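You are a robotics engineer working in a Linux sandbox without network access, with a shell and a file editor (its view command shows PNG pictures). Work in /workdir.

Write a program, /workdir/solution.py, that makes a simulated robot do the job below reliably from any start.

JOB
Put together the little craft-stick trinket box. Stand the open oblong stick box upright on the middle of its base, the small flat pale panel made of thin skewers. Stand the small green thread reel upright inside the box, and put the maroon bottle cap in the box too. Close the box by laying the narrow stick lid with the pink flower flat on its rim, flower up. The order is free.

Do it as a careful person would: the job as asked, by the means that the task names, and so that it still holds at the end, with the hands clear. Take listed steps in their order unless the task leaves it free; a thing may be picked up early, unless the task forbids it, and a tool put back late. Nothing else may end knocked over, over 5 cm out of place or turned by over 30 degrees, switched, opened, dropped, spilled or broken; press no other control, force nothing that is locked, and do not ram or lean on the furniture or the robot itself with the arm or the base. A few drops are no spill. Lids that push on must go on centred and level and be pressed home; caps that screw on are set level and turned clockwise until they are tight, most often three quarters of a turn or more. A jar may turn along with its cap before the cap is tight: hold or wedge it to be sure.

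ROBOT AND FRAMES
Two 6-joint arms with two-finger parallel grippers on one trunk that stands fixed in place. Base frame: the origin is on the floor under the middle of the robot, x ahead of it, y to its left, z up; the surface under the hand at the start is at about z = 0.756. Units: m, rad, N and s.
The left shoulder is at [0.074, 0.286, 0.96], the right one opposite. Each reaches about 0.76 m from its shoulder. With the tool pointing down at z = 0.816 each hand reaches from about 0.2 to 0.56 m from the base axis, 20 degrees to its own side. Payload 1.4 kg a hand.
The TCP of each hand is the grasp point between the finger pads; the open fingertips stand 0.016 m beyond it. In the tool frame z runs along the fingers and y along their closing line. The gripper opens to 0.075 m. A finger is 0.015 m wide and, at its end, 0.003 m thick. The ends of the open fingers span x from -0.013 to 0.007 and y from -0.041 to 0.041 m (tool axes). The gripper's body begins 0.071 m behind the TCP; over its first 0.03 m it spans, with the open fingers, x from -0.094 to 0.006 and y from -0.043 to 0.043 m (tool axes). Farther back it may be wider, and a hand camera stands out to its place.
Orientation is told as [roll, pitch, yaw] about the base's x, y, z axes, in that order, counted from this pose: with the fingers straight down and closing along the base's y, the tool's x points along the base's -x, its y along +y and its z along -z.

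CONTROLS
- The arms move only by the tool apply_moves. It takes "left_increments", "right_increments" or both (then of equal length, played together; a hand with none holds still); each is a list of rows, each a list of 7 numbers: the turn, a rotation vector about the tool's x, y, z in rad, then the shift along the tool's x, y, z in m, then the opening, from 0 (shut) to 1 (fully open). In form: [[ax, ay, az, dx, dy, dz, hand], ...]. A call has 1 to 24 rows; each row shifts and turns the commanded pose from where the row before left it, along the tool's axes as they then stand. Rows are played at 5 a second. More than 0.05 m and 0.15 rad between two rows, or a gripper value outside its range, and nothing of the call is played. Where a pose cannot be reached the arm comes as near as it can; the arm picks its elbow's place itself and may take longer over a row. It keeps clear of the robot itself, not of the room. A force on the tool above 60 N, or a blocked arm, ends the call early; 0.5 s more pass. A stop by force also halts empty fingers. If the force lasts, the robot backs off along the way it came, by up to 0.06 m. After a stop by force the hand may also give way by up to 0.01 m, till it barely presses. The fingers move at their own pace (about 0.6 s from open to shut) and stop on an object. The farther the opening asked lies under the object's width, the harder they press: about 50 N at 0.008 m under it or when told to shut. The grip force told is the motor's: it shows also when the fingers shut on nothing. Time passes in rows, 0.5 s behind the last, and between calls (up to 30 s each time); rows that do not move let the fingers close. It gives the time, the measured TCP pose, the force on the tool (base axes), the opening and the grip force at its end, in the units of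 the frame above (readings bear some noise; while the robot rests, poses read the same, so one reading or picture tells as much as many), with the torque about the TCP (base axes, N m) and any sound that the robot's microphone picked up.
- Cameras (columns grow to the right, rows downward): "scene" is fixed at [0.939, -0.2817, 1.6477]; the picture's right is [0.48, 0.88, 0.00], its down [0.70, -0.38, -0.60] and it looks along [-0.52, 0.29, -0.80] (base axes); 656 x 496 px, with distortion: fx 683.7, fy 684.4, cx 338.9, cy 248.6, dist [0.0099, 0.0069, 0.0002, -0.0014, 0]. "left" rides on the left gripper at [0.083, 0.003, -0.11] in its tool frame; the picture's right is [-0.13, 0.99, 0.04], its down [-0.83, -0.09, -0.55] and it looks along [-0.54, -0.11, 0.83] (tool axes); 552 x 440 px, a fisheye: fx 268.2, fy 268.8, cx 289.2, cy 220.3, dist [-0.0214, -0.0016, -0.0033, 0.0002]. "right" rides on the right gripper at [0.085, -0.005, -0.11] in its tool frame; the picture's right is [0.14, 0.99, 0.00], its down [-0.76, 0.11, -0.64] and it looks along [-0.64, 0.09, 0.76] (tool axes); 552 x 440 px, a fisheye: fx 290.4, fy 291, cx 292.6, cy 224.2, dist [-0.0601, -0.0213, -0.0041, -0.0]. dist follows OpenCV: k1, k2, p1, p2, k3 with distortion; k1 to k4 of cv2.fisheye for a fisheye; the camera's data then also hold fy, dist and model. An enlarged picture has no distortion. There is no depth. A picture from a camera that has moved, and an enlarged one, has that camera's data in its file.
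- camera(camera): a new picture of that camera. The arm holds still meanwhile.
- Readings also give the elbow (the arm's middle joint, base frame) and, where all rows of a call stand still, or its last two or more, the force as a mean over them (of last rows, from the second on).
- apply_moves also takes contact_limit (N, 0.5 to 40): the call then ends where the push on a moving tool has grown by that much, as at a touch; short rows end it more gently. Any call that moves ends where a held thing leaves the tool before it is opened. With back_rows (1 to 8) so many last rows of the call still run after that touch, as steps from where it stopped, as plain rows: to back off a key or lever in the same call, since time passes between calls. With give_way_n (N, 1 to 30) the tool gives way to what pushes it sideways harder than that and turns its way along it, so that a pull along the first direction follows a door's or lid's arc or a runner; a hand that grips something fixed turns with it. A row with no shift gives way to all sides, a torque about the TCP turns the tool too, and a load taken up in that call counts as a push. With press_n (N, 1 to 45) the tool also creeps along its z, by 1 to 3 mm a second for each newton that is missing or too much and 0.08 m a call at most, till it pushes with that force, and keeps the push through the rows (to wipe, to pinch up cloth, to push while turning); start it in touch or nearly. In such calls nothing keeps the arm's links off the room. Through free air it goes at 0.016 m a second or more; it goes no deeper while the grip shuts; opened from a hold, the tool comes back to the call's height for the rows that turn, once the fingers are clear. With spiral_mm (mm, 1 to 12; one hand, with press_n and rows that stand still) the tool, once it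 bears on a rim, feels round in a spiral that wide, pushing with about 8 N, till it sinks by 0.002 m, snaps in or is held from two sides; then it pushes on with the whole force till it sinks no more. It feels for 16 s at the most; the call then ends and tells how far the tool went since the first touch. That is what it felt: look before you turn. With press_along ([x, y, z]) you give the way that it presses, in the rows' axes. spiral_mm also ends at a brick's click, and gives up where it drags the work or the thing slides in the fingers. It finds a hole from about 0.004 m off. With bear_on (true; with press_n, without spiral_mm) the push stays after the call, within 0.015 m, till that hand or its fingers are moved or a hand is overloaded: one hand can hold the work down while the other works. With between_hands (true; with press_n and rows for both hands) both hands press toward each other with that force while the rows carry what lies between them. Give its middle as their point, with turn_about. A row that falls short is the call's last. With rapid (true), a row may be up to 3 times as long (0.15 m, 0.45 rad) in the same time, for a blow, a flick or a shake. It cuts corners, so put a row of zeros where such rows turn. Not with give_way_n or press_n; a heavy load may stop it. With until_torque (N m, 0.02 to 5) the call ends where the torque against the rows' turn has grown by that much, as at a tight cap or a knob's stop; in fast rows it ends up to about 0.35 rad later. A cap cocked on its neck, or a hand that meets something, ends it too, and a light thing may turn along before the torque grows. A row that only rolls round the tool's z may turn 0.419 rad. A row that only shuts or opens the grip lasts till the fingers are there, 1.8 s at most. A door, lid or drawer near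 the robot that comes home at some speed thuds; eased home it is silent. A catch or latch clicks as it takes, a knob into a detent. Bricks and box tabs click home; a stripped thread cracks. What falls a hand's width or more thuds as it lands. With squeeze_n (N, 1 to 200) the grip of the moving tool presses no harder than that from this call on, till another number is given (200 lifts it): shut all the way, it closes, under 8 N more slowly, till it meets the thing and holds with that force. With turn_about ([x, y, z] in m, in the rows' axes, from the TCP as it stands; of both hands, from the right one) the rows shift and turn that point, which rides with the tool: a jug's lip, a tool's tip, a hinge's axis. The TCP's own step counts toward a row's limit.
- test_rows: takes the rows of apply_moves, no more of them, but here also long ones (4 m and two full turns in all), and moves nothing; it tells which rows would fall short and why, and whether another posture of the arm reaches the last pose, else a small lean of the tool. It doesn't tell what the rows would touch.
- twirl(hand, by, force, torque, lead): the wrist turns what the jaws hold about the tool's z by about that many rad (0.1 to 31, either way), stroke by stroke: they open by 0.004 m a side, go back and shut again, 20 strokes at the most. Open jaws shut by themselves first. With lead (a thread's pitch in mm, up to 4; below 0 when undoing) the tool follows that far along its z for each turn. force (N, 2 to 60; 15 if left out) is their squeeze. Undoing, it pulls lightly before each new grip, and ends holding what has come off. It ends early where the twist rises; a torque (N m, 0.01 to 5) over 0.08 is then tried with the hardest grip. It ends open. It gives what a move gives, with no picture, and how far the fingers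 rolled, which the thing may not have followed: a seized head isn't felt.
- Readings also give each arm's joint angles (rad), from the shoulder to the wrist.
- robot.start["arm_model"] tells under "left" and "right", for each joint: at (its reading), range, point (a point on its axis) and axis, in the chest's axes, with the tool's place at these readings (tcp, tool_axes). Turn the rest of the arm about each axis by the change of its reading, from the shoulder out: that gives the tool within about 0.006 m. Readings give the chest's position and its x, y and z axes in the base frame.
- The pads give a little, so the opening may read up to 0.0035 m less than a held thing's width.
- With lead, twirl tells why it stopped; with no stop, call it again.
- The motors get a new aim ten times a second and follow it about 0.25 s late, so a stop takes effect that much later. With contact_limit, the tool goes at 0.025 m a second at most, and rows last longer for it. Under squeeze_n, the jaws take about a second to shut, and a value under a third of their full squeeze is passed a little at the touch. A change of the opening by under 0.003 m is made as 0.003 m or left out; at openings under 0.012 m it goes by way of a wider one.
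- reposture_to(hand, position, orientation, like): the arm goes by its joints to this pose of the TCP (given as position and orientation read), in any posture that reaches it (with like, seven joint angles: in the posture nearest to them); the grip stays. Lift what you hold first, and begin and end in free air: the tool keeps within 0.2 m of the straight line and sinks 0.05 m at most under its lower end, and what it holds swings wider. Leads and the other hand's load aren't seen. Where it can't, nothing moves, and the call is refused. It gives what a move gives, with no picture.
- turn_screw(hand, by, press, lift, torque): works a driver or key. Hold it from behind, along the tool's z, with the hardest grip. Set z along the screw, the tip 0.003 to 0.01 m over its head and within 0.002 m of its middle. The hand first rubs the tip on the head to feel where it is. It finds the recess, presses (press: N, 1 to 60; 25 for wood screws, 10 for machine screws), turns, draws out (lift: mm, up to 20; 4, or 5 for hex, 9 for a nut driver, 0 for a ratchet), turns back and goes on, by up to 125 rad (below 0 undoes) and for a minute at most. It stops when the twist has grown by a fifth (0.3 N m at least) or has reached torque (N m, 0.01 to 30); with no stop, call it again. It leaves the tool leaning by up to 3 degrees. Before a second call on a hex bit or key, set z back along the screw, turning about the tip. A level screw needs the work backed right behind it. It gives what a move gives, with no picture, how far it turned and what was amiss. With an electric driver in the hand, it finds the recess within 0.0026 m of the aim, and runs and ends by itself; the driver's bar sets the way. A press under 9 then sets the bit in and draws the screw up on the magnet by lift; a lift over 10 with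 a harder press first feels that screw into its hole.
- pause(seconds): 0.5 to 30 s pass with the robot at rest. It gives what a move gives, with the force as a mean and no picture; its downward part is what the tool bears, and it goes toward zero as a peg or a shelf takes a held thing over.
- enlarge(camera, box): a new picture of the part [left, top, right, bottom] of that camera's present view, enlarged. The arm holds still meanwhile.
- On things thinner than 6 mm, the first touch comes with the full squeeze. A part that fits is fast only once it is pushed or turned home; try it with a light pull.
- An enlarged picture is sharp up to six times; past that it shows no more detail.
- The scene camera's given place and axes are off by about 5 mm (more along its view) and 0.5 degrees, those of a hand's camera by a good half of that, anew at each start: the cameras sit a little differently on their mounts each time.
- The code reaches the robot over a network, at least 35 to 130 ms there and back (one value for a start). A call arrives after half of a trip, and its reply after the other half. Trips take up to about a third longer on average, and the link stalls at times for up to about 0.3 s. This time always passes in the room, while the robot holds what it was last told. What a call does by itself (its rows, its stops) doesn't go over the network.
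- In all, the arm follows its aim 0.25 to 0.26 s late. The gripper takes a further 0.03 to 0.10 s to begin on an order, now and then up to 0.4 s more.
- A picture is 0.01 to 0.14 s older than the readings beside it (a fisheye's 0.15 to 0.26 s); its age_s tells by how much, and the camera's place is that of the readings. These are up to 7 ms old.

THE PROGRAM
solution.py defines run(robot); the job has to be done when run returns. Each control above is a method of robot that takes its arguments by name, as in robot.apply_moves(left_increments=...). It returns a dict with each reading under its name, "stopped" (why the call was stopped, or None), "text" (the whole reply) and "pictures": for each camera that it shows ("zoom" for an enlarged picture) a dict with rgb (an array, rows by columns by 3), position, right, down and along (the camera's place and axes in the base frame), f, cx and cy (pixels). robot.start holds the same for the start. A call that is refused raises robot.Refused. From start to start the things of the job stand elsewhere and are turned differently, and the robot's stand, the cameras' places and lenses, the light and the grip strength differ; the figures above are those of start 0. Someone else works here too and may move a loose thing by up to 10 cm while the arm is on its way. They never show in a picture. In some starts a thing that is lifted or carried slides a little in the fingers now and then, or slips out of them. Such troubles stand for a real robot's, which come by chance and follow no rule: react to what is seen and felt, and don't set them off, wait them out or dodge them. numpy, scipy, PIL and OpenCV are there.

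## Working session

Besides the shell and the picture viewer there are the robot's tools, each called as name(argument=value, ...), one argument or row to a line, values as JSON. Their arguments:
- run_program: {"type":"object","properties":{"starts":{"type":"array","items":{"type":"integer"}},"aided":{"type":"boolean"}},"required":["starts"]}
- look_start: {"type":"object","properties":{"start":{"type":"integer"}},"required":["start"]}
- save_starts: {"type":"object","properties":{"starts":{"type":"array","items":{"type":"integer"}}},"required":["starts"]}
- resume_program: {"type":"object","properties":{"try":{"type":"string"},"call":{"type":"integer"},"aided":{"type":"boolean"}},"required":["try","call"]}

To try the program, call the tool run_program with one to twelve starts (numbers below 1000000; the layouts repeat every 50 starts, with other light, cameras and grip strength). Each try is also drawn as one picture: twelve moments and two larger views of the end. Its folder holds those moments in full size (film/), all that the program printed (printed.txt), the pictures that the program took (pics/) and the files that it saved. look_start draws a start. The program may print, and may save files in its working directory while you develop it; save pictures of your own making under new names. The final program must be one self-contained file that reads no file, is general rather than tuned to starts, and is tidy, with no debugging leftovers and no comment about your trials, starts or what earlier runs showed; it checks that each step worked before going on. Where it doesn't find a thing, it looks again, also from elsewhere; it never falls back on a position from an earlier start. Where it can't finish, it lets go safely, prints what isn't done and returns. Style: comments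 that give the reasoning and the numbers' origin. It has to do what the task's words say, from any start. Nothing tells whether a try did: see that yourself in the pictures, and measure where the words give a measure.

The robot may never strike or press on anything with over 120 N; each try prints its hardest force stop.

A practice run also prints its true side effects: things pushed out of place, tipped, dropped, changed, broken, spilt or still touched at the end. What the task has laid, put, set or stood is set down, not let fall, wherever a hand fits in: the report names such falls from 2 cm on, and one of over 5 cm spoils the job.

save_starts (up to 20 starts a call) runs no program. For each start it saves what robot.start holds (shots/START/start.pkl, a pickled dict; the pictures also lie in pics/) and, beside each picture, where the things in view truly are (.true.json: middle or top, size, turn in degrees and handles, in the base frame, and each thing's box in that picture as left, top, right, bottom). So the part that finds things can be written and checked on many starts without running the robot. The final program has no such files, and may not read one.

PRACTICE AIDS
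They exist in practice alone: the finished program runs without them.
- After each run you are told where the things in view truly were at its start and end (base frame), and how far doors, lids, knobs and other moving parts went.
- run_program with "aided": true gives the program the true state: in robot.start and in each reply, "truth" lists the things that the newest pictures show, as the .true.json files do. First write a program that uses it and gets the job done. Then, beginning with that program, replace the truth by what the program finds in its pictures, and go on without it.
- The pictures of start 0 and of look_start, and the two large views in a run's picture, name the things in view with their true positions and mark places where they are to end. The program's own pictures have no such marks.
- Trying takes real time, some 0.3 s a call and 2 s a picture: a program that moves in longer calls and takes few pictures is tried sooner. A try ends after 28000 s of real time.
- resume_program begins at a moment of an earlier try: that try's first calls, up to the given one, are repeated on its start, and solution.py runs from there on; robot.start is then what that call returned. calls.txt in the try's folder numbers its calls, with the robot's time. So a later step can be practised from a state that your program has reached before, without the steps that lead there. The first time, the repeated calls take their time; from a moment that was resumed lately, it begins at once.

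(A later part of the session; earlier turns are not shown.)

View /workdir/dev/m0.png

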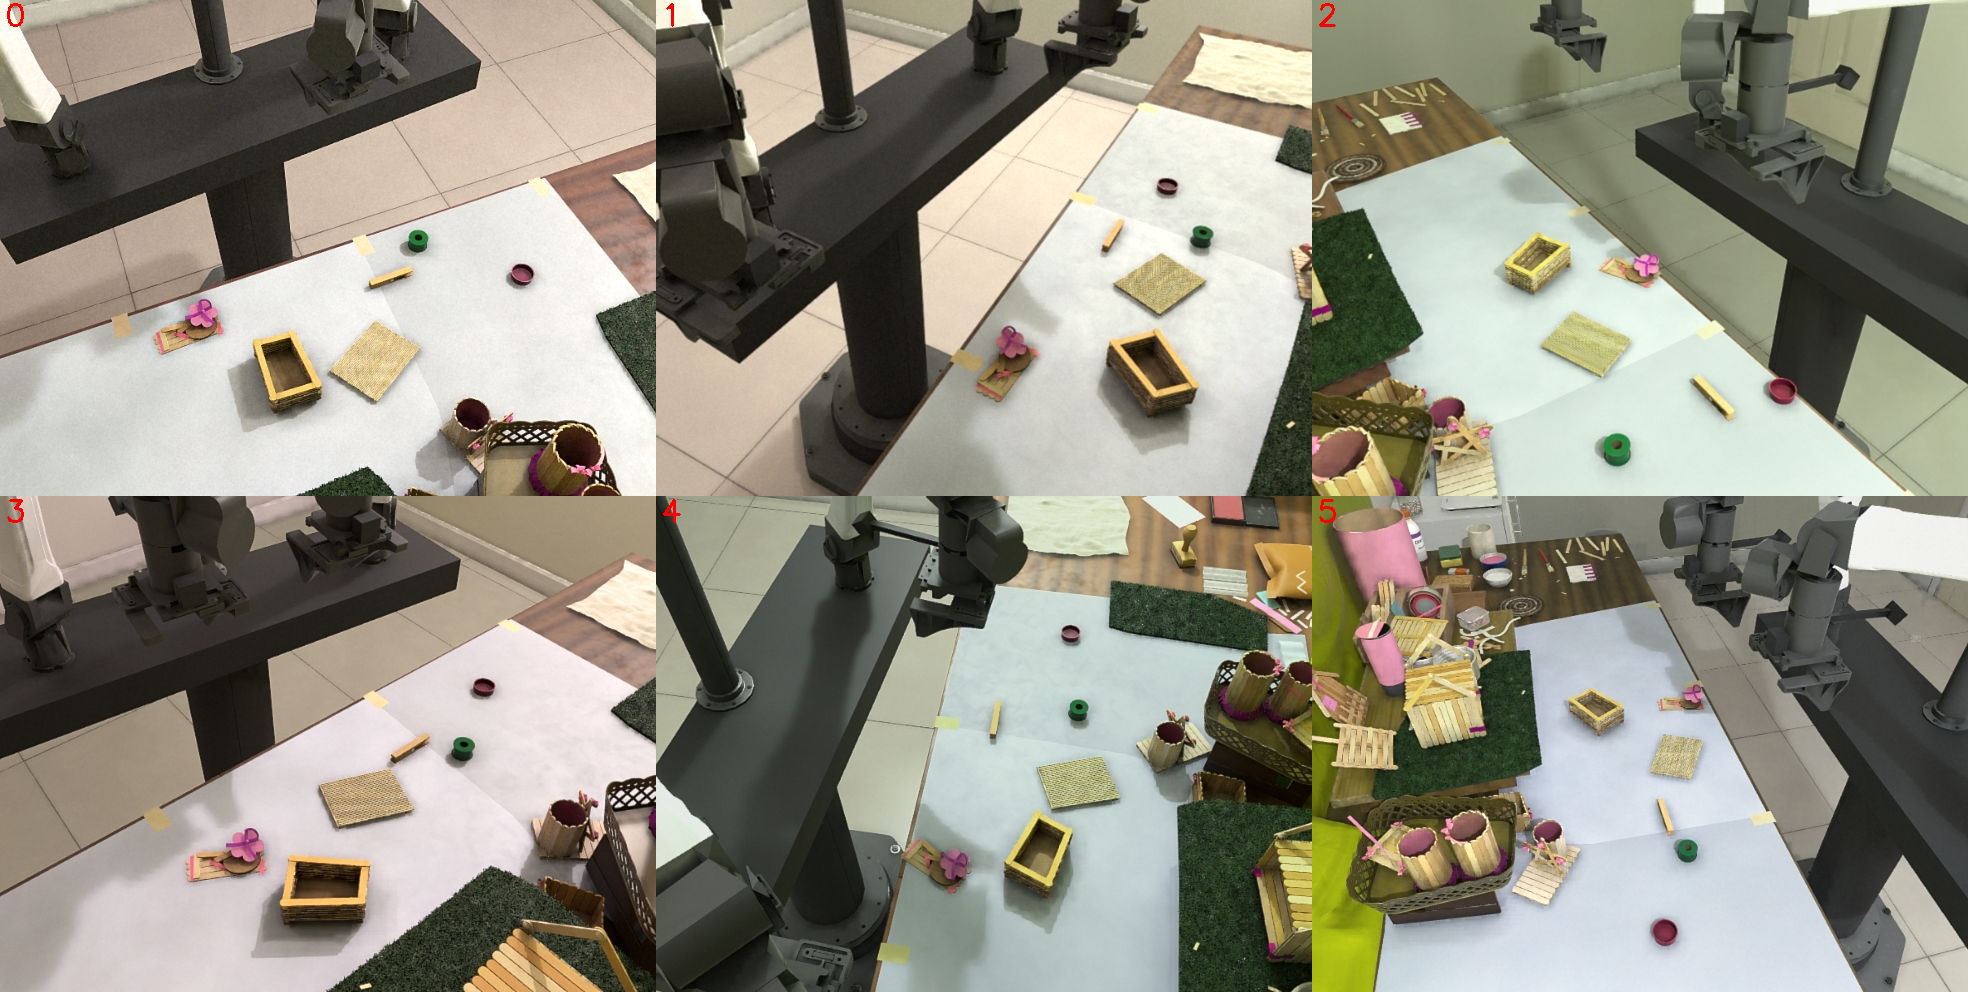

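View /workdir/dev/m1.png

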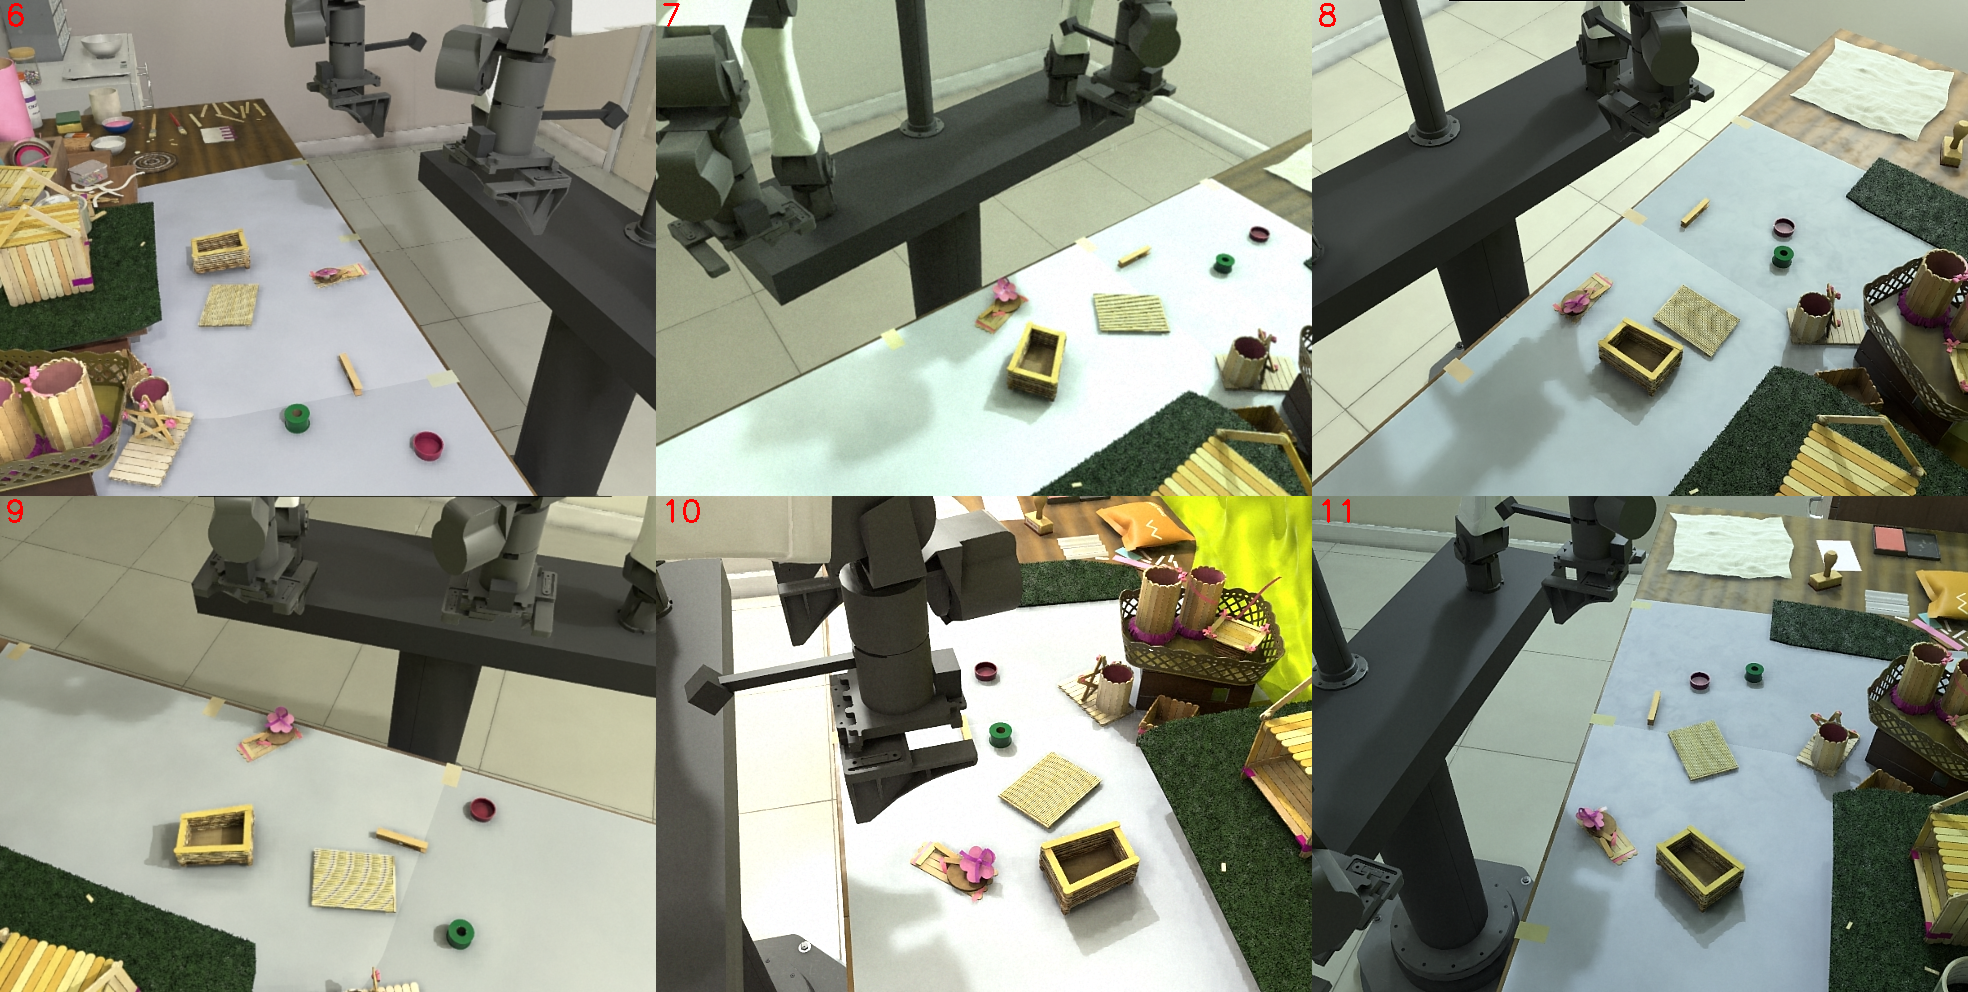

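View /workdir/dev/m3.png

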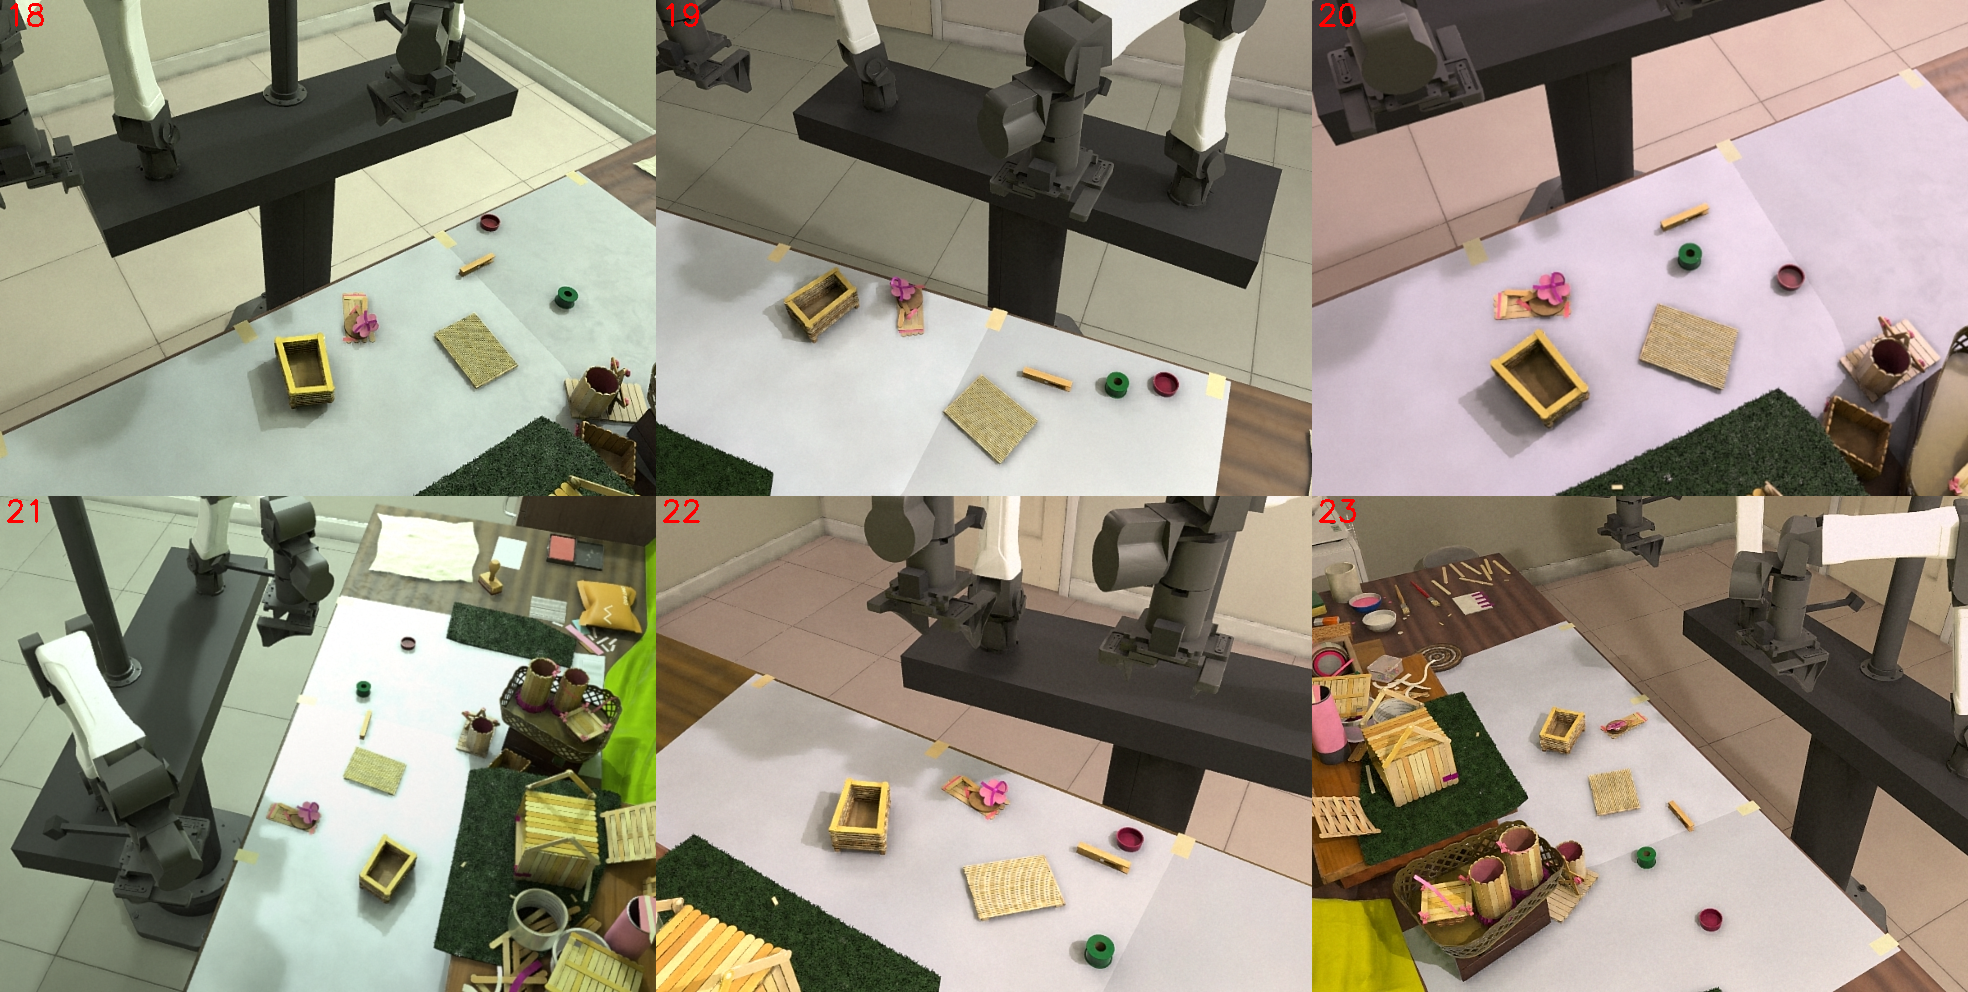

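```bash
cd /workdir; cat > solution.py <<'E'
import pickle, numpy as np
def run(robot):
    s=robot.start
    print(s.keys())
    tr=s['truth']
    print(tr)
    things=tr if isinstance(tr,list) else tr
    out={}
    import json
    def walk(o):
        if isinstance(o,dict):
            if 'name' in o: yield o
            else:
                for v in o.values(): yield from walk(v)
        elif isinstance(o,list):
            for v in o: yield from walk(v)
    p=s['pictures']['scene']
    seen=set()
    for t in walk(tr):
        if 'centre' in t and t['name'] in ('stick box','flower lid','skewer panel','green thread reel','maroon bottle cap') and t['name'] not in seen:
            seen.add(t['name'])
            d=np.array(t['centre'])-p['position']
            u=p['cx']+p['f']*(d@p['right'])/(d@p['along']); v=p['cy']+p['f']*(d@p['down'])/(d@p['along'])
            r=robot.enlarge(camera='scene',box=[int(u-55),int(v-45),int(u+55),int(v+45)])
            print(r['text'], r['clock'] if 'clock' in r else None)
            out[t['name']]=r
    pickle.dump(out,open('z.pkl','wb'))
E
```

```text
(no output)
```

run_program(
  starts=[0,6,22],
  aided=true,
)

```text
start 0: the program ran to its end; ended at 1 s after 5 calls; force stops 0; side effects: none; picture: runs/003_start0/film.png
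truly, at the start (base frame, m): stick box middle [0.518, -0.142, 0.779], turned -9.0 degrees; middle of the skewer panel, across the skewers top [0.555, -0.019, 0.763], turned -154.0 degrees; green thread reel middle [0.405, 0.151, 0.766], turned 107.0 degrees; stick box top [0.518, -0.145, 0.765], turned -5.0 degrees; maroon bottle cap middle [0.538, 0.262, 0.762], turned -120.0 degrees; flower lid middle [0.381, -0.241, 0.769], turned 95.0 degrees; peg lever middle [0.443, 0.069, 0.767], turned to -0.0 degrees (shut 0.0, open 16.0); clamping peg middle [0.444, 0.075, 0.76], turned -96.0 degrees; skewer panel middle [0.555, -0.019, 0.76], turned -154.0 degrees
truly, at the end (base frame, m): stick box middle [0.518, -0.142, 0.779], turned -9.0 degrees; middle of the skewer panel, across the skewers top [0.555, -0.019, 0.763], turned -154.0 degrees; green thread reel middle [0.405, 0.151, 0.766], turned 107.0 degrees; stick box top [0.518, -0.145, 0.765], turned -5.0 degrees; maroon bottle cap middle [0.538, 0.262, 0.762], turned -120.0 degrees; flower lid middle [0.381, -0.241, 0.769], turned 95.0 degrees; peg lever middle [0.443, 0.069, 0.767], turned to -0.0 degrees (shut 0.0, open 16.0); clamping peg middle [0.444, 0.075, 0.76], turned -96.0 degrees; skewer panel middle [0.555, -0.019, 0.76], turned -154.0 degrees
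truly, parts that move: peg lever turns from 0 (shut) to 16 (open) degrees: -0 at the start, -0 to -0 on the way, -0 at the end
dict_keys(['stopped', 'text', 'clock', 'left_position', 'left_orientation', 'left_contact_force', 'left_wrist_torque', 'left_finger_gap', 'left_finger_force', 'left_joint angles', 'left_elbow', 'right_position', 'right_orientation', 'right_contact_force', 'right_wrist_torque', 'right_finger_gap', 'right_finger_force', 'right_joint angles', 'right_elbow', 'chest position', 'chest axes', 'truth', 'pictures', 'arm_model'])
[{'name': 'stick box', 'centre': [0.518, -0.142, 0.779], 'size': [0.098, 0.071, 0.045], 'yaw': -9.0, 'tilt': 0, 'foot_top_z': [0.756, 0.801]}, {'name': 'middle of the skewer panel, across the skewers', 'top': [0.555, -0.019, 0.763], 'size': [0.12, 0.036], 'yaw': -154.0}, {'name': 'green thread reel', 'centre': [0.405, 0.151, 0.766], 'size': [0.032, 0.032, 0.02], 'yaw': 107.0, 'tilt': 0, 'foot_top_z': [0.756, 0.776]}, {'name': 'stick box', 'top': [0.518, -0.145, 0.765], 'size': [0.08, 0.048], 'yaw': -5.0}, {'name': 'maroon bottle cap', 'centre': [0.538, 0.262, 0.762], 'size': [0.036, 0.034, 0.012], 'yaw': -120.0, 'tilt': 0, 'foot_top_z': [0.756, 0.768]}, {'name': 'flower lid', 'centre': [0.381, -0.241, 0.769], 'size': [0.104, 0.054, 0.026], 'yaw': 95.0, 'tilt': 0, 'foot_top_z': [0.756, 0.782]}, {'name': 'peg lever', 'centre': [0.443, 0.069, 0.767], 'handles': [[0.447, 0.106, 0.77]], 'moves': 'turns', 'axis': [-0.99, 0.11, 0.0], 'pivot': [0.444, 0.075, 0.763], 'now': -0.0, 'shut_open': [0.0, 16.0]}, {'name': 'clamping peg', 'centre': [0.444, 0.075, 0.76], 'size': [0.072, 0.01, 0.007], 'yaw': -96.0, 'tilt': 0, 'foot_top_z': [0.756, 0.763]}, {'name': 'skewer panel', 'centre': [0.555, -0.019, 0.76], 'size': [0.088, 0.107, 0.007], 'yaw':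 -154.0, 'tilt': 0, 'foot_top_z': [0.756, 0.763]}]
5.58 times; it has an f, cx and cy of its own None
5.58 times; it has an f, cx and cy of its own None
5.58 times; it has an f, cx and cy of its own None
5.58 times; it has an f, cx and cy of its own None
5.58 times; it has an f, cx and cy of its own None

start 6: the program ran to its end; ended at 1 s after 5 calls; force stops 0; side effects: none; picture: runs/003_start6/film.png
truly, at the start (base frame, m): stick box middle [0.618, -0.288, 0.778], turned 180.0 degrees; middle of the skewer panel, across the skewers top [0.623, -0.153, 0.763], turned -15.0 degrees; green thread reel middle [0.579, 0.116, 0.765], turned 5.0 degrees; stick box top [0.618, -0.285, 0.765], turned -176.0 degrees; maroon bottle cap middle [0.437, 0.201, 0.761], turned -153.0 degrees; flower lid middle [0.424, -0.189, 0.769], turned 12.0 degrees; peg lever middle [0.487, 0.051, 0.766], turned to -0.0 degrees (shut 0.0, open 16.0); clamping peg middle [0.487, 0.057, 0.759], turned -90.0 degrees; skewer panel middle [0.623, -0.153, 0.759], turned -15.0 degrees
truly, at the end (base frame, m): stick box middle [0.618, -0.288, 0.778], turned 180.0 degrees; middle of the skewer panel, across the skewers top [0.623, -0.153, 0.763], turned -15.0 degrees; green thread reel middle [0.579, 0.116, 0.765], turned 5.0 degrees; stick box top [0.618, -0.285, 0.765], turned -176.0 degrees; maroon bottle cap middle [0.437, 0.201, 0.761], turned -153.0 degrees; flower lid middle [0.424, -0.189, 0.769], turned 12.0 degrees; peg lever middle [0.487, 0.051, 0.766], turned to -0.0 degrees (shut 0.0, open 16.0); clamping peg middle [0.487, 0.057, 0.759], turned -90.0 degrees; skewer panel middle [0.623, -0.153, 0.759], turned -15.0 degrees
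truly, parts that move: peg lever turns from 0 (shut) to 16 (open) degrees: -0 at the start, -0 to -0 on the way, -0 at the end
dict_keys(['stopped', 'text', 'clock', 'left_position', 'left_orientation', 'left_contact_force', 'left_wrist_torque', 'left_finger_gap', 'left_finger_force', 'left_joint angles', 'left_elbow', 'right_position', 'right_orientation', 'right_contact_force', 'right_wrist_torque', 'right_finger_gap', 'right_finger_force', 'right_joint angles', 'right_elbow', 'chest position', 'chest axes', 'truth', 'pictures', 'arm_model'])
[{'name': 'stick box', 'centre': [0.618, -0.288, 0.778], 'size': [0.098, 0.071, 0.045], 'yaw': 180.0, 'tilt': 0, 'foot_top_z': [0.755, 0.801]}, {'name': 'middle of the skewer panel, across the skewers', 'top': [0.623, -0.153, 0.763], 'size': [0.12, 0.036], 'yaw': -15.0}, {'name': 'green thread reel', 'centre': [0.579, 0.116, 0.765], 'size': [0.032, 0.032, 0.02], 'yaw': 5.0, 'tilt': 0, 'foot_top_z': [0.755, 0.775]}, {'name': 'stick box', 'top': [0.618, -0.285, 0.765], 'size': [0.08, 0.048], 'yaw': -176.0}, {'name': 'maroon bottle cap', 'centre': [0.437, 0.201, 0.761], 'size': [0.036, 0.034, 0.012], 'yaw': -153.0, 'tilt': 0, 'foot_top_z': [0.755, 0.767]}, {'name': 'flower lid', 'centre': [0.424, -0.189, 0.769], 'size': [0.104, 0.054, 0.026], 'yaw': 12.0, 'tilt': 0, 'foot_top_z': [0.755, 0.782]}, {'name': 'peg lever', 'centre': [0.487, 0.051, 0.766], 'handles': [[0.487, 0.088, 0.769]], 'moves': 'turns', 'axis': [-1.0, 0.0, 0.0], 'pivot': [0.487, 0.057, 0.762], 'now': -0.0, 'shut_open': [0.0, 16.0]}, {'name': 'clamping peg', 'centre': [0.487, 0.057, 0.759], 'size': [0.072, 0.01, 0.007], 'yaw': -90.0, 'tilt': 0, 'foot_top_z': [0.755, 0.762]}, {'name': 'skewer panel', 'centre': [0.623, -0.153, 0.759], 'size': [0.088, 0.107, 0.007], 'yaw':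 -15.0, 'tilt': 0, 'foot_top_z': [0.755, 0.762]}]
5.58 times; it has an f, cx and cy of its own None
5.57 times; it has an f, cx and cy of its own None
5.57 times; it has an f, cx and cy of its own None
5.58 times; it has an f, cx and cy of its own None
5.58 times; it has an f, cx and cy of its own None

start 22: the program ran to its end; ended at 1 s after 5 calls; force stops 0; side effects: none; picture: runs/003_start22/film.png
truly, at the start (base frame, m): stick box middle [0.446, -0.333, 0.786], turned 20.0 degrees; middle of the skewer panel, across the skewers top [0.458, -0.11, 0.771], turned -141.0 degrees; green thread reel middle [0.508, 0.017, 0.774], turned -152.0 degrees; stick box top [0.447, -0.336, 0.773], turned 24.0 degrees; maroon bottle cap middle [0.323, 0.007, 0.77], turned 106.0 degrees; flower lid middle [0.33, -0.223, 0.777], turned 83.0 degrees; peg lever middle [0.368, -0.023, 0.774], turned to -0.0 degrees (shut 0.0, open 16.0); clamping peg middle [0.368, -0.016, 0.767], turned -96.0 degrees; skewer panel middle [0.458, -0.11, 0.767], turned -141.0 degrees; wood chip middle [0.638, -0.321, 0.842], turned -121.0 degrees
truly, at the end (base frame, m): stick box middle [0.446, -0.333, 0.786], turned 20.0 degrees; middle of the skewer panel, across the skewers top [0.458, -0.11, 0.771], turned -141.0 degrees; green thread reel middle [0.508, 0.017, 0.774], turned -152.0 degrees; stick box top [0.447, -0.336, 0.773], turned 24.0 degrees; maroon bottle cap middle [0.323, 0.007, 0.77], turned 106.0 degrees; flower lid middle [0.33, -0.223, 0.777], turned 83.0 degrees; peg lever middle [0.368, -0.023, 0.774], turned to -0.0 degrees (shut 0.0, open 16.0); clamping peg middle [0.368, -0.016, 0.767], turned -96.0 degrees; skewer panel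 middle [0.458, -0.11, 0.767], turned -141.0 degrees; wood chip middle [0.638, -0.321, 0.842], turned -121.0 degrees
truly, parts that move: peg lever turns from 0 (shut) to 16 (open) degrees: -0 at the start, -0 to -0 on the way, -0 at the end
dict_keys(['stopped', 'text', 'clock', 'left_position', 'left_orientation', 'left_contact_force', 'left_wrist_torque', 'left_finger_gap', 'left_finger_force', 'left_joint angles', 'left_elbow', 'right_position', 'right_orientation', 'right_contact_force', 'right_wrist_torque', 'right_finger_gap', 'right_finger_force', 'right_joint angles', 'right_elbow', 'chest position', 'chest axes', 'truth', 'pictures', 'arm_model'])
[{'name': 'stick box', 'centre': [0.446, -0.333, 0.786], 'size': [0.098, 0.071, 0.045], 'yaw': 20.0, 'tilt': 0, 'foot_top_z': [0.764, 0.809]}, {'name': 'middle of the skewer panel, across the skewers', 'top': [0.458, -0.11, 0.771], 'size': [0.12, 0.036], 'yaw': -141.0}, {'name': 'green thread reel', 'centre': [0.508, 0.017, 0.774], 'size': [0.032, 0.032, 0.02], 'yaw': -152.0, 'tilt': 0, 'foot_top_z': [0.764, 0.784]}, {'name': 'stick box', 'top': [0.447, -0.336, 0.773], 'size': [0.08, 0.048], 'yaw': 24.0}, {'name': 'maroon bottle cap', 'centre': [0.323, 0.007, 0.77], 'size': [0.036, 0.034, 0.012], 'yaw': 106.0, 'tilt': 0, 'foot_top_z': [0.764, 0.776]}, {'name': 'flower lid', 'centre': [0.33, -0.223, 0.777], 'size': [0.104, 0.054, 0.026], 'yaw': 83.0, 'tilt': 0, 'foot_top_z': [0.764, 0.79]}, {'name': 'peg lever', 'centre': [0.368, -0.023, 0.774], 'handles': [[0.372, 0.014, 0.777]], 'moves': 'turns', 'axis': [-0.99, 0.1, 0.0], 'pivot': [0.368, -0.016, 0.77], 'now': -0.0, 'shut_open': [0.0, 16.0]}, {'name': 'clamping peg', 'centre': [0.368, -0.016, 0.767], 'size': [0.072, 0.01, 0.007], 'yaw': -96.0, 'tilt': 0, 'foot_top_z':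 [0.764, 0.77]}, {'name': 'skewer panel', 'centre': [0.458, -0.11, 0.767], 'size': [0.088, 0.107, 0.007], 'yaw': -141.0, 'tilt': 0, 'foot_top_z': [0.764, 0.771]}, {'name': 'wood chip', 'centre': [0.638, -0.321, 0.842], 'size': [0.01, 0.004, 0.002], 'yaw': -121.0, 'tilt': 0, 'foot_top_z': [0.841, 0.843]}]
5.56 times; it has an f, cx and cy of its own None
5.56 times; it has an f, cx and cy of its own None
5.56 times; it has an f, cx and cy of its own None
5.56 times; it has an f, cx and cy of its own None
5.56 times; it has an f, cx and cy of its own None
```

```bash
cd /workdir; ls -R runs/003_start0; cat runs/003_start0/calls.txt; python3 -c "
import pickle,numpy as np,cv2
rows=[]
for s in (0,6,22):
    o=pickle.load(open(f'runs/003_start{s}/z.pkl','rb'))
    r=[]
    for k in ('stick box','flower lid','skewer panel'):
        p=o[k]['pictures']['zoom']; print(p['rgb'].shape,{a:b for a,b in p.items() if a!='rgb'}, o[k].keys())
        r.append(cv2.resize(p['rgb'],(612,500)))
    rows.append(np.hstack(r))
cv2.imwrite('dev/a.png',np.vstack(rows)[...,::-1])
"
```

```text
runs/003_start0:
calls.txt
film
film.png
pics
printed.txt
solution.py
z.pkl

runs/003_start0/film:
00_0s.png
01_0s.png
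02_0s.png
03_0s.png
04_0s.png
05_0s.png
06_1s.png
07_1s.png
08_1s.png
09_1s.png
10_1s.png
11_1s.png

runs/003_start0/pics:
000_left.json
000_left.png
000_right.json
000_right.png
000_scene.json
000_scene.png
001_zoom.json
001_zoom.png
002_zoom.json
002_zoom.png
003_zoom.json
003_zoom.png
004_zoom.json
004_zoom.png
005_zoom.json
005_zoom.png
1 0.1 s enlarge
2 0.2 s enlarge
3 0.3 s enlarge
4 0.4 s enlarge
5 0.5 s enlarge
(502, 656, 3) {'position': array([ 0.939 , -0.2817,  1.6477]), 'right': array([0.4784, 0.8782, 0.    ]), 'down': array([ 0.7046, -0.3838, -0.5969]), 'along': array([-0.5241,  0.2855, -0.8023]), 'f': 3817.9, 'cx': 645.0, 'cy': -414.7, 'age_s': 0.041} dict_keys(['stopped', 'text', '5.58 times; it has an f, cx and cy of its own', 'truth', 'pictures'])
(502, 656, 3) {'position': array([ 0.939 , -0.2817,  1.6477]), 'right': array([0.4784, 0.8782, 0.    ]), 'down': array([ 0.7046, -0.3838, -0.5969]), 'along': array([-0.5241,  0.2855, -0.8023]), 'f': 3817.9, 'cx': 1201.9, 'cy': -185.8, 'age_s': 0.051} dict_keys(['stopped', 'text', '5.58 times; it has an f, cx and cy of its own', 'truth', 'pictures'])
(502, 656, 3) {'position': array([ 0.939 , -0.2817,  1.6477]), 'right': array([0.4784, 0.8782, 0.    ]), 'down': array([ 0.7046, -0.3838, -0.5969]), 'along': array([-0.5241,  0.2855, -0.8023]), 'f': 3817.9, 'cx': 148.6, 'cy': -359.0, 'age_s': 0.041} dict_keys(['stopped', 'text', '5.58 times; it has an f, cx and cy of its own', 'truth', 'pictures'])
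(502, 656, 3) {'position': array([0.6983, 0.6252, 1.3471]), 'right': array([-0.9583,  0.2857,  0.    ]), 'down': array([ 0.153 ,  0.5132, -0.8445]), 'along': array([-0.2413, -0.8093, -0.5356]), 'f': 3235.7, 'cx': 891.7, 'cy': 251.6, 'age_s': 0.045} dict_keys(['stopped', 'text', '5.58 times; it has an f, cx and cy of its own', 'truth', 'pictures'])
(502, 656, 3) {'position': array([0.6983, 0.6252, 1.3471]), 'right': array([-0.9583,  0.2857,  0.    ]), 'down': array([ 0.153 ,  0.5132, -0.8445]), 'along': array([-0.2413, -0.8093, -0.5356]), 'f': 3235.7, 'cx': 237.5, 'cy': 162.7, 'age_s': 0.028} dict_keys(['stopped', 'text', '5.58 times; it has an f, cx and cy of its own', 'truth', 'pictures'])
(502, 656, 3) {'position': array([0.6983, 0.6252, 1.3471]), 'right': array([-0.9583,  0.2857,  0.    ]), 'down': array([ 0.153 ,  0.5132, -0.8445]), 'along': array([-0.2413, -0.8093, -0.5356]), 'f': 3232.8, 'cx': 835.3, 'cy': -32.2, 'age_s': 0.038} dict_keys(['stopped', 'text', '5.58 times; it has an f, cx and cy of its own', 'truth', 'pictures'])
(502, 656, 3) {'position': array([0.9271, 0.0513, 1.4164]), 'right': array([-0.3998,  0.9166,  0.    ]), 'down': array([ 0.5984,  0.261 , -0.7575]), 'along': array([-0.6943, -0.3028, -0.6528]), 'f': 3469.3, 'cx': 977.1, 'cy': -109.3, 'age_s': 0.055} dict_keys(['stopped', 'text', '5.56 times; it has an f, cx and cy of its own', 'truth', 'pictures'])
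(502, 656, 3) {'position': array([0.9271, 0.0513, 1.4164]), 'right': array([-0.3998,  0.9166,  0.    ]), 'down': array([ 0.5984,  0.261 , -0.7575]), 'along': array([-0.6943, -0.3028, -0.6528]), 'f': 3469.3, 'cx': 376.3, 'cy': 41.0, 'age_s': 0.049} dict_keys(['stopped', 'text', '5.56 times; it has an f, cx and cy of its own', 'truth', 'pictures'])
(502, 656, 3) {'position': array([0.9271, 0.0513, 1.4164]), 'right': array([-0.3998,  0.9166,  0.    ]), 'down': array([ 0.5984,  0.261 , -0.7575]), 'along': array([-0.6943, -0.3028, -0.6528]), 'f': 3469.3, 'cx': 159.3, 'cy': -482.5, 'age_s': 0.045} dict_keys(['stopped', 'text', '5.56 times; it has an f, cx and cy of its own', 'truth', 'pictures'])
```

View /workdir/dev/a.png

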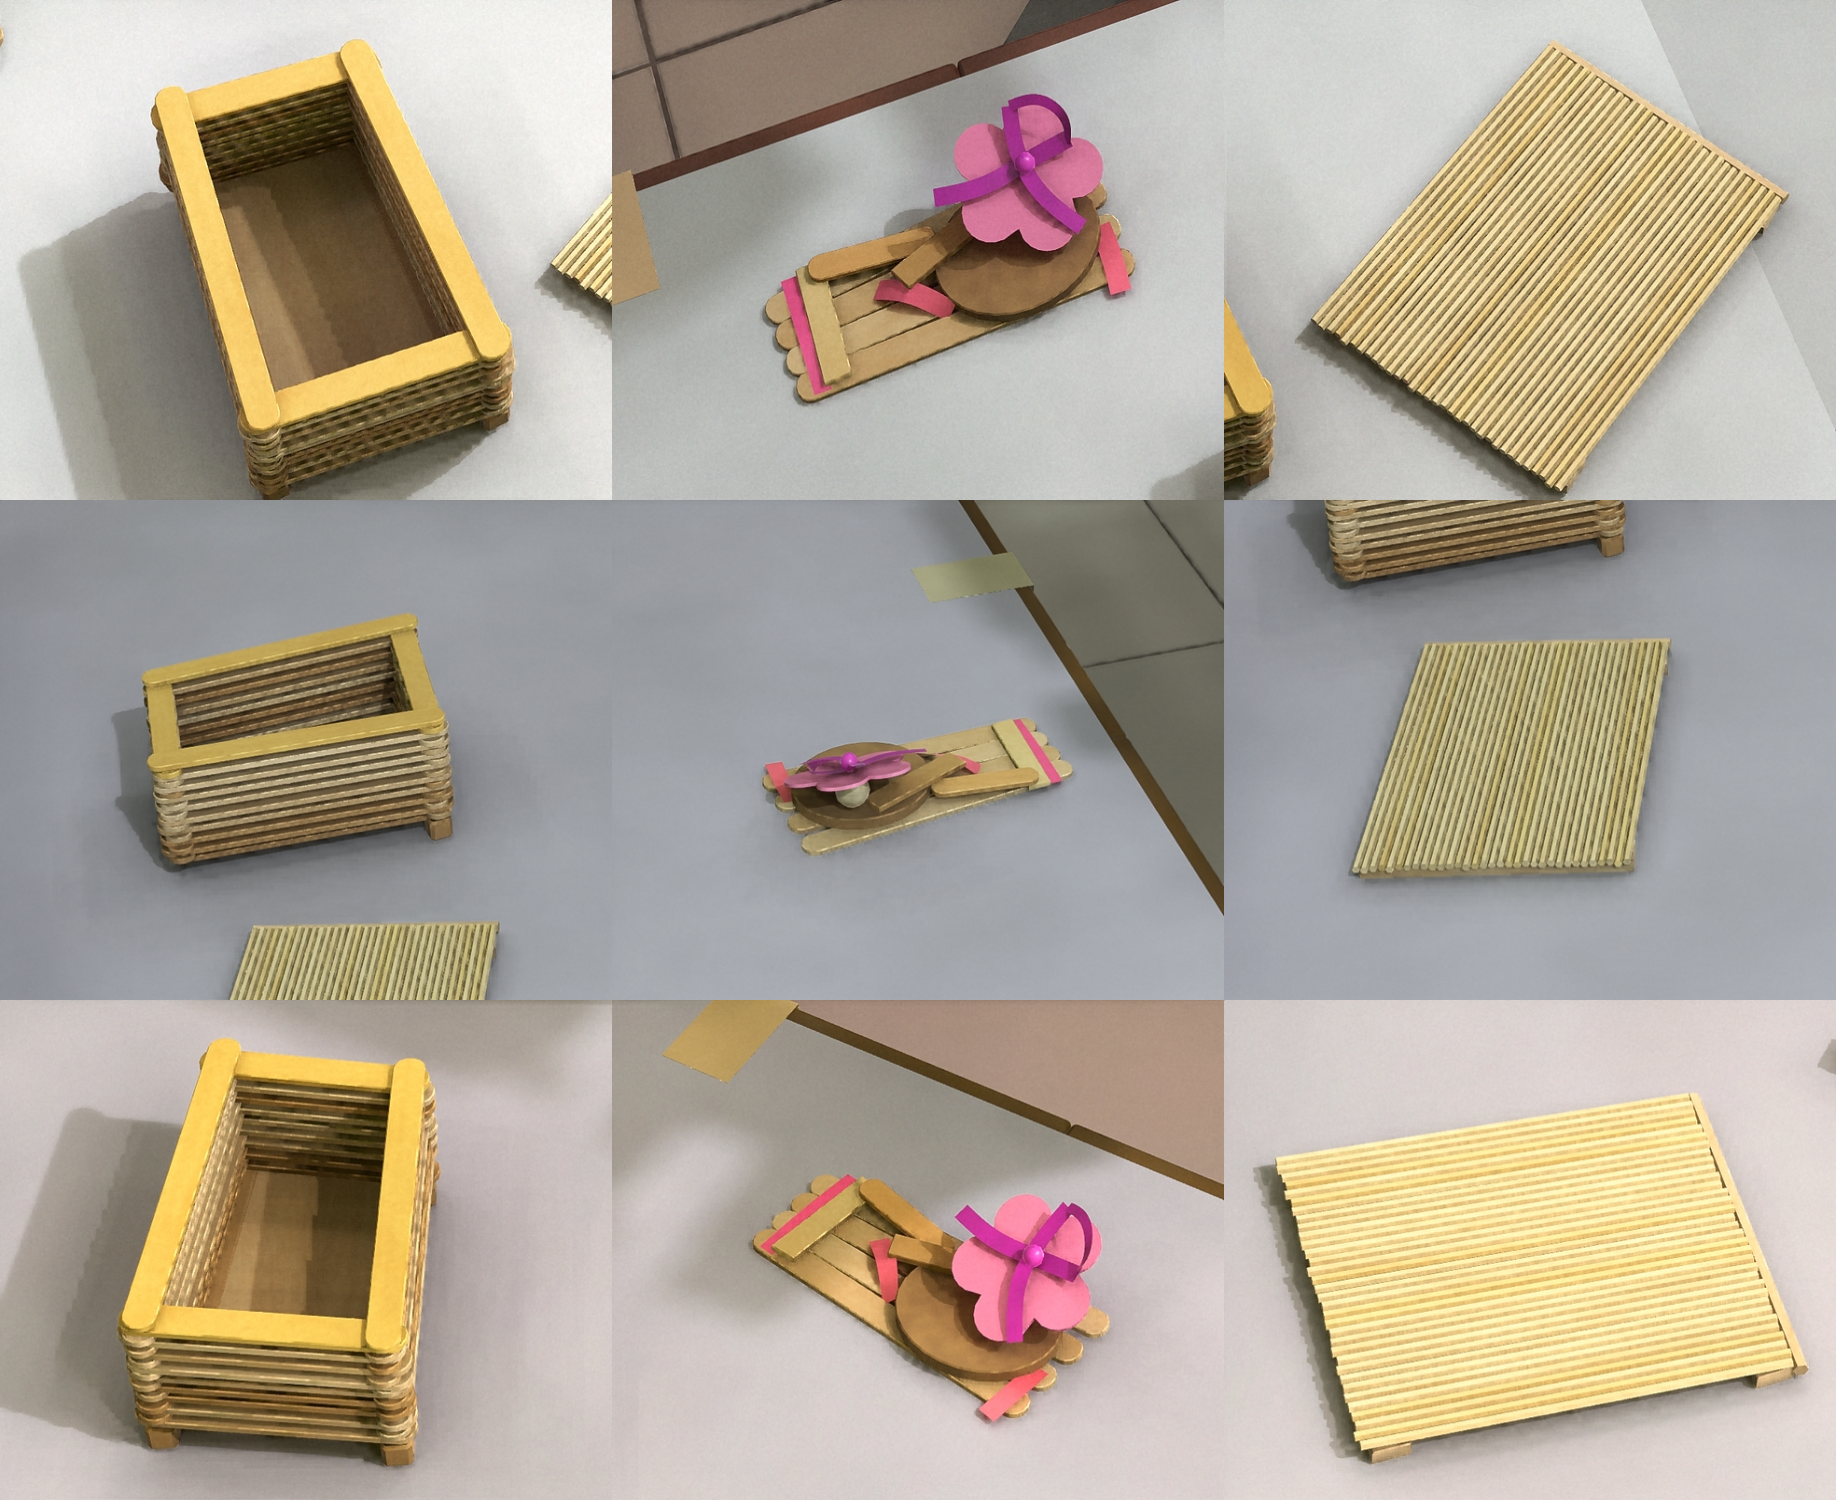

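```bash
cd /workdir; cat > dev/kin.py <<'E'
import numpy as np
from scipy.spatial.transform import Rotation as Rot
R0=np.diag([-1.,1.,-1.])
def rotv(v): return Rot.from_rotvec(v).as_matrix()
def rz(a): return rotv([0,0,a])
def ry(a): return rotv([0,a,0])
def tool_R(yaw,lean=0.):
    return rz(yaw)@ry(-lean)@R0
def axis_rot(a,t):
    x,y,z=a;c=np.cos(t);s=np.sin(t);C=1-c
    return np.array([[c+x*x*C,x*y*C-z*s,x*z*C+y*s],[y*x*C+z*s,c+y*y*C,y*z*C-x*s],[z*x*C-y*s,z*y*C+x*s,c+z*z*C]])
class Kin:
    def __init__(s,start,side):
        m=start['arm_model'][side]; J=[0,1,3,4,5,6]; s.J=J
        c=np.array(start['chest position'])
        s.q0=np.array(m['at'])[J]; s.rng=np.array(m['range'])[J]
        s.pt=np.array(m['point'])[J]+c; s.ax=np.array(m['axis'])[J]; s.ax/=np.linalg.norm(s.ax,axis=1)[:,None]
        s.p0=np.array(m['tcp'])+c; s.Rt=Rot.from_matrix(np.array(m['tool_axes']).T).as_matrix()
    def fk(s,q):
        R=np.eye(3);t=np.zeros(3);A=[];P=[]
        for i in range(6):
            A.append(R@s.ax[i]);P.append(R@s.pt[i]+t)
            Ri=axis_rot(s.ax[i],q[i]-s.q0[i])
            t=t+R@(s.pt[i]-Ri@s.pt[i]);R=R@Ri
        p=R@s.p0+t;A=np.array(A);P=np.array(P)
        return p,R@s.Rt,np.vstack([np.cross(A,p-P).T,A.T]),P
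    def ik(s,p,R,q=None,n=40):
        q=s.q0.copy() if q is None else q.copy()
        for i in range(n):
            pp,RR,J,_=s.fk(q)
            e=np.r_[p-pp,Rot.from_matrix(R@RR.T).as_rotvec()*0.2];J=J*np.r_[1,1,1,.2,.2,.2][:,None]
            if np.linalg.norm(e)<2e-4: return q,True
            d=np.linalg.solve(J.T@J+1e-4*np.eye(6),J.T@e)
            d*=min(1,0.4/np.abs(d).max())
            q=np.clip(q+d,s.rng[:,0],s.rng[:,1])
        return q,False
E
python3 - <<'E'
import sys;sys.path.insert(0,'dev')
from kin import *
import pickle
s=pickle.load(open('shots/0/start.pkl','rb'))
k=Kin(s,'right')
for z in (0.77,0.81,0.86):
  print('z',z)
  for yaw in (0,30,60,90,110):
    out=[]
    for lean in (-20,0,10,20,30,40,50,60):
        q=None;best=None
        for r in np.arange(0.25,0.8,0.005):
            q2,ok=k.ik(np.array([0.06+r,-0.3,z]),tool_R(np.radians(yaw),np.radians(lean)),q)
            if ok: q=q2;best=r;bq=q2
            elif best: break
        out.append(best and round(best,3))
    print(yaw,out, bq.round(2))
E
```

```text
z 0.77
0 [np.float64(0.4), np.float64(0.49), np.float64(0.53), np.float64(0.57), np.float64(0.615), np.float64(0.655), np.float64(0.69), np.float64(0.72)] [-0.    1.56  0.39  0.14  1.57  0.  ]
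30 [np.float64(0.415), np.float64(0.495), np.float64(0.53), np.float64(0.565), np.float64(0.605), np.float64(0.64), np.float64(0.67), np.float64(0.695)] [-0.1   1.51  0.47  0.21  1.04 -0.35]
60 [np.float64(0.46), np.float64(0.51), np.float64(0.53), np.float64(0.55), np.float64(0.57), np.float64(0.59), np.float64(0.605), np.float64(0.62)] [-0.19  1.45  0.5   0.67  0.61 -0.96]
90 [np.float64(0.52), np.float64(0.53), np.float64(0.53), np.float64(0.53), np.float64(0.525), np.float64(0.52), np.float64(0.505), np.float64(0.48)] [-0.25  1.36  0.67  1.51  0.57 -2.04]
110 [np.float64(0.565), np.float64(0.545), np.float64(0.53), np.float64(0.515), np.float64(0.495), None, None, None] [-0.08  1.34  0.51  1.52  1.1  -2.06]
z 0.81
0 [np.float64(0.39), np.float64(0.48), np.float64(0.525), np.float64(0.565), np.float64(0.61), np.float64(0.65), np.float64(0.69), np.float64(0.72)] [-0.    1.46  0.43  0.2   1.57  0.  ]
30 [np.float64(0.405), np.float64(0.49), np.float64(0.525), np.float64(0.56), np.float64(0.6), np.float64(0.635), np.float64(0.67), np.float64(0.695)] [-0.1   1.42  0.49  0.28  1.04 -0.35]
60 [np.float64(0.45), np.float64(0.505), np.float64(0.525), np.float64(0.545), np.float64(0.565), np.float64(0.585), np.float64(0.605), np.float64(0.62)] [-0.19  1.39  0.46  0.77  0.61 -0.96]
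90 [np.float64(0.515), np.float64(0.525), np.float64(0.525), np.float64(0.525), np.float64(0.52), np.float64(0.515), np.float64(0.5), np.float64(0.47)] [-0.25  1.22  0.79  1.54  0.58 -2.05]
110 [np.float64(0.56), np.float64(0.54), np.float64(0.525), np.float64(0.505), None, None, None, None] [-0.03  1.22  0.58  1.48  1.25 -1.97]
z 0.86
0 [np.float64(0.365), np.float64(0.47), np.float64(0.51), np.float64(0.555), np.float64(0.6), np.float64(0.64), np.float64(0.68), np.float64(0.715)] [-0.    1.33  0.5   0.27  1.57  0.  ]
30 [np.float64(0.38), np.float64(0.475), np.float64(0.51), np.float64(0.55), np.float64(0.59), np.float64(0.625), np.float64(0.66), np.float64(0.695)] [-0.1   1.41  0.31  0.47  1.04 -0.35]
60 [np.float64(0.43), np.float64(0.49), np.float64(0.515), np.float64(0.535), np.float64(0.555), np.float64(0.575), np.float64(0.595), np.float64(0.615)] [-0.19  1.32  0.42  0.89  0.61 -0.96]
90 [np.float64(0.505), np.float64(0.51), np.float64(0.51), np.float64(0.51), np.float64(0.505), np.float64(0.495), np.float64(0.475), None] [-0.21  1.06  0.81  1.51  0.72 -1.88]
110 [np.float64(0.55), np.float64(0.525), np.float64(0.51), np.float64(0.485), None, None, None, None] [-0.03  1.04  0.72  1.51  1.25 -1.97]
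```

```bash
cd /workdir; cat > dev/exp1.py <<'E'
import pickle
def ori(o): return Rot.from_euler('xyz',o).as_matrix()@R0
def rows_between(p0,Ra,p1,Rb,g,step=0.03,rs=0.12):
    w=Rot.from_matrix(Ra.T@Rb).as_rotvec()
    n=max(1,int(np.ceil(max(np.linalg.norm(p1-p0)/step,np.linalg.norm(w)/rs))))
    rows=[];R=Ra
    for i in range(n):
        rows.append([*map(float,w/n),*map(float,R.T@(p1-p0)/n),g]);R=R@rotv(w/n)
    return rows
def run(robot):
    s=robot.start;log=[s]
    side='right'
    p=np.array(s[side+'_position']);R=ori(s[side+'_orientation'])
    def show(r,tag):
        e=np.array(r[side+'_position'])-p
        print(tag,r['clock'],'err mm',(e*1000).round(1),'deg',np.degrees(Rot.from_matrix(ori(r[side+'_orientation'])@R.T).as_rotvec()).round(2),'F',r[side+'_contact_force'],r['stopped'],list(r['pictures']))
    def zoom(pt,h):
        c=s['pictures']['scene'];d=pt-c['position']
        u=c['cx']+c['f']*(d@c['right'])/(d@c['along']); v=c['cy']+c['f']*(d@c['down'])/(d@c['along'])
        return robot.enlarge(camera='scene',box=[int(max(0,u-h*1.3)),int(max(0,v-h)),int(min(656,u+h*1.3)),int(min(496,v+h))])
    first=True
    for tp,yaw,lean,g in [([0.42,-0.33,0.83],0,0,1.),([0.42,-0.33,0.83],60,0,1.),([0.42,-0.33,0.83],-30,0,1.),([0.42,-0.33,0.83],-30,0,0.),([0.42,-0.33,0.83],-100,0,0.5),([0.42,-0.33,0.83],-30,45,0.5),([0.50,-0.15,0.85],0,20,1.)]:
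        tp=np.array(tp);tR=tool_R(np.radians(yaw),np.radians(lean))
        r=robot.apply_moves(right_increments=rows_between(p,R,tp,tR,g));p,R=tp,tR
        show(r,'move')
        if first: print(r['text'])
        for k in range(2):
            r=robot.apply_moves(right_increments=[[0,0,0,0,0,0,g]]);show(r,'  zero')
        z=zoom(p+[0,0,0.03],70);h=robot.camera(camera=side)
        if first: print(h.keys(),h['text'])
        first=False
        log.append((r,z,h))
    for d in ([0.002,0,0],[0.002,0,0],[0.002,0,0],[-0.002,0,0],[-0.002,0,0],[-0.002,0,0],[0,0.002,0],[0,0.002,0],[0,0.002,0],[0,-0.002,0],[0,-0.002,0],[0,-0.002,0],[0,0,0.002],[0,0,0.002],[0,0,0.002],[0,0,-0.002],[0,0,-0.002],[0,0,-0.002]):
        r=robot.apply_moves(right_increments=rows_between(p,R,p+d,R,1.));p=p+d;show(r,str(d))
    pickle.dump(log,open('log.pkl','wb'))
E
cat dev/kin.py dev/exp1.py > solution.py
```

```text
(no output)
```

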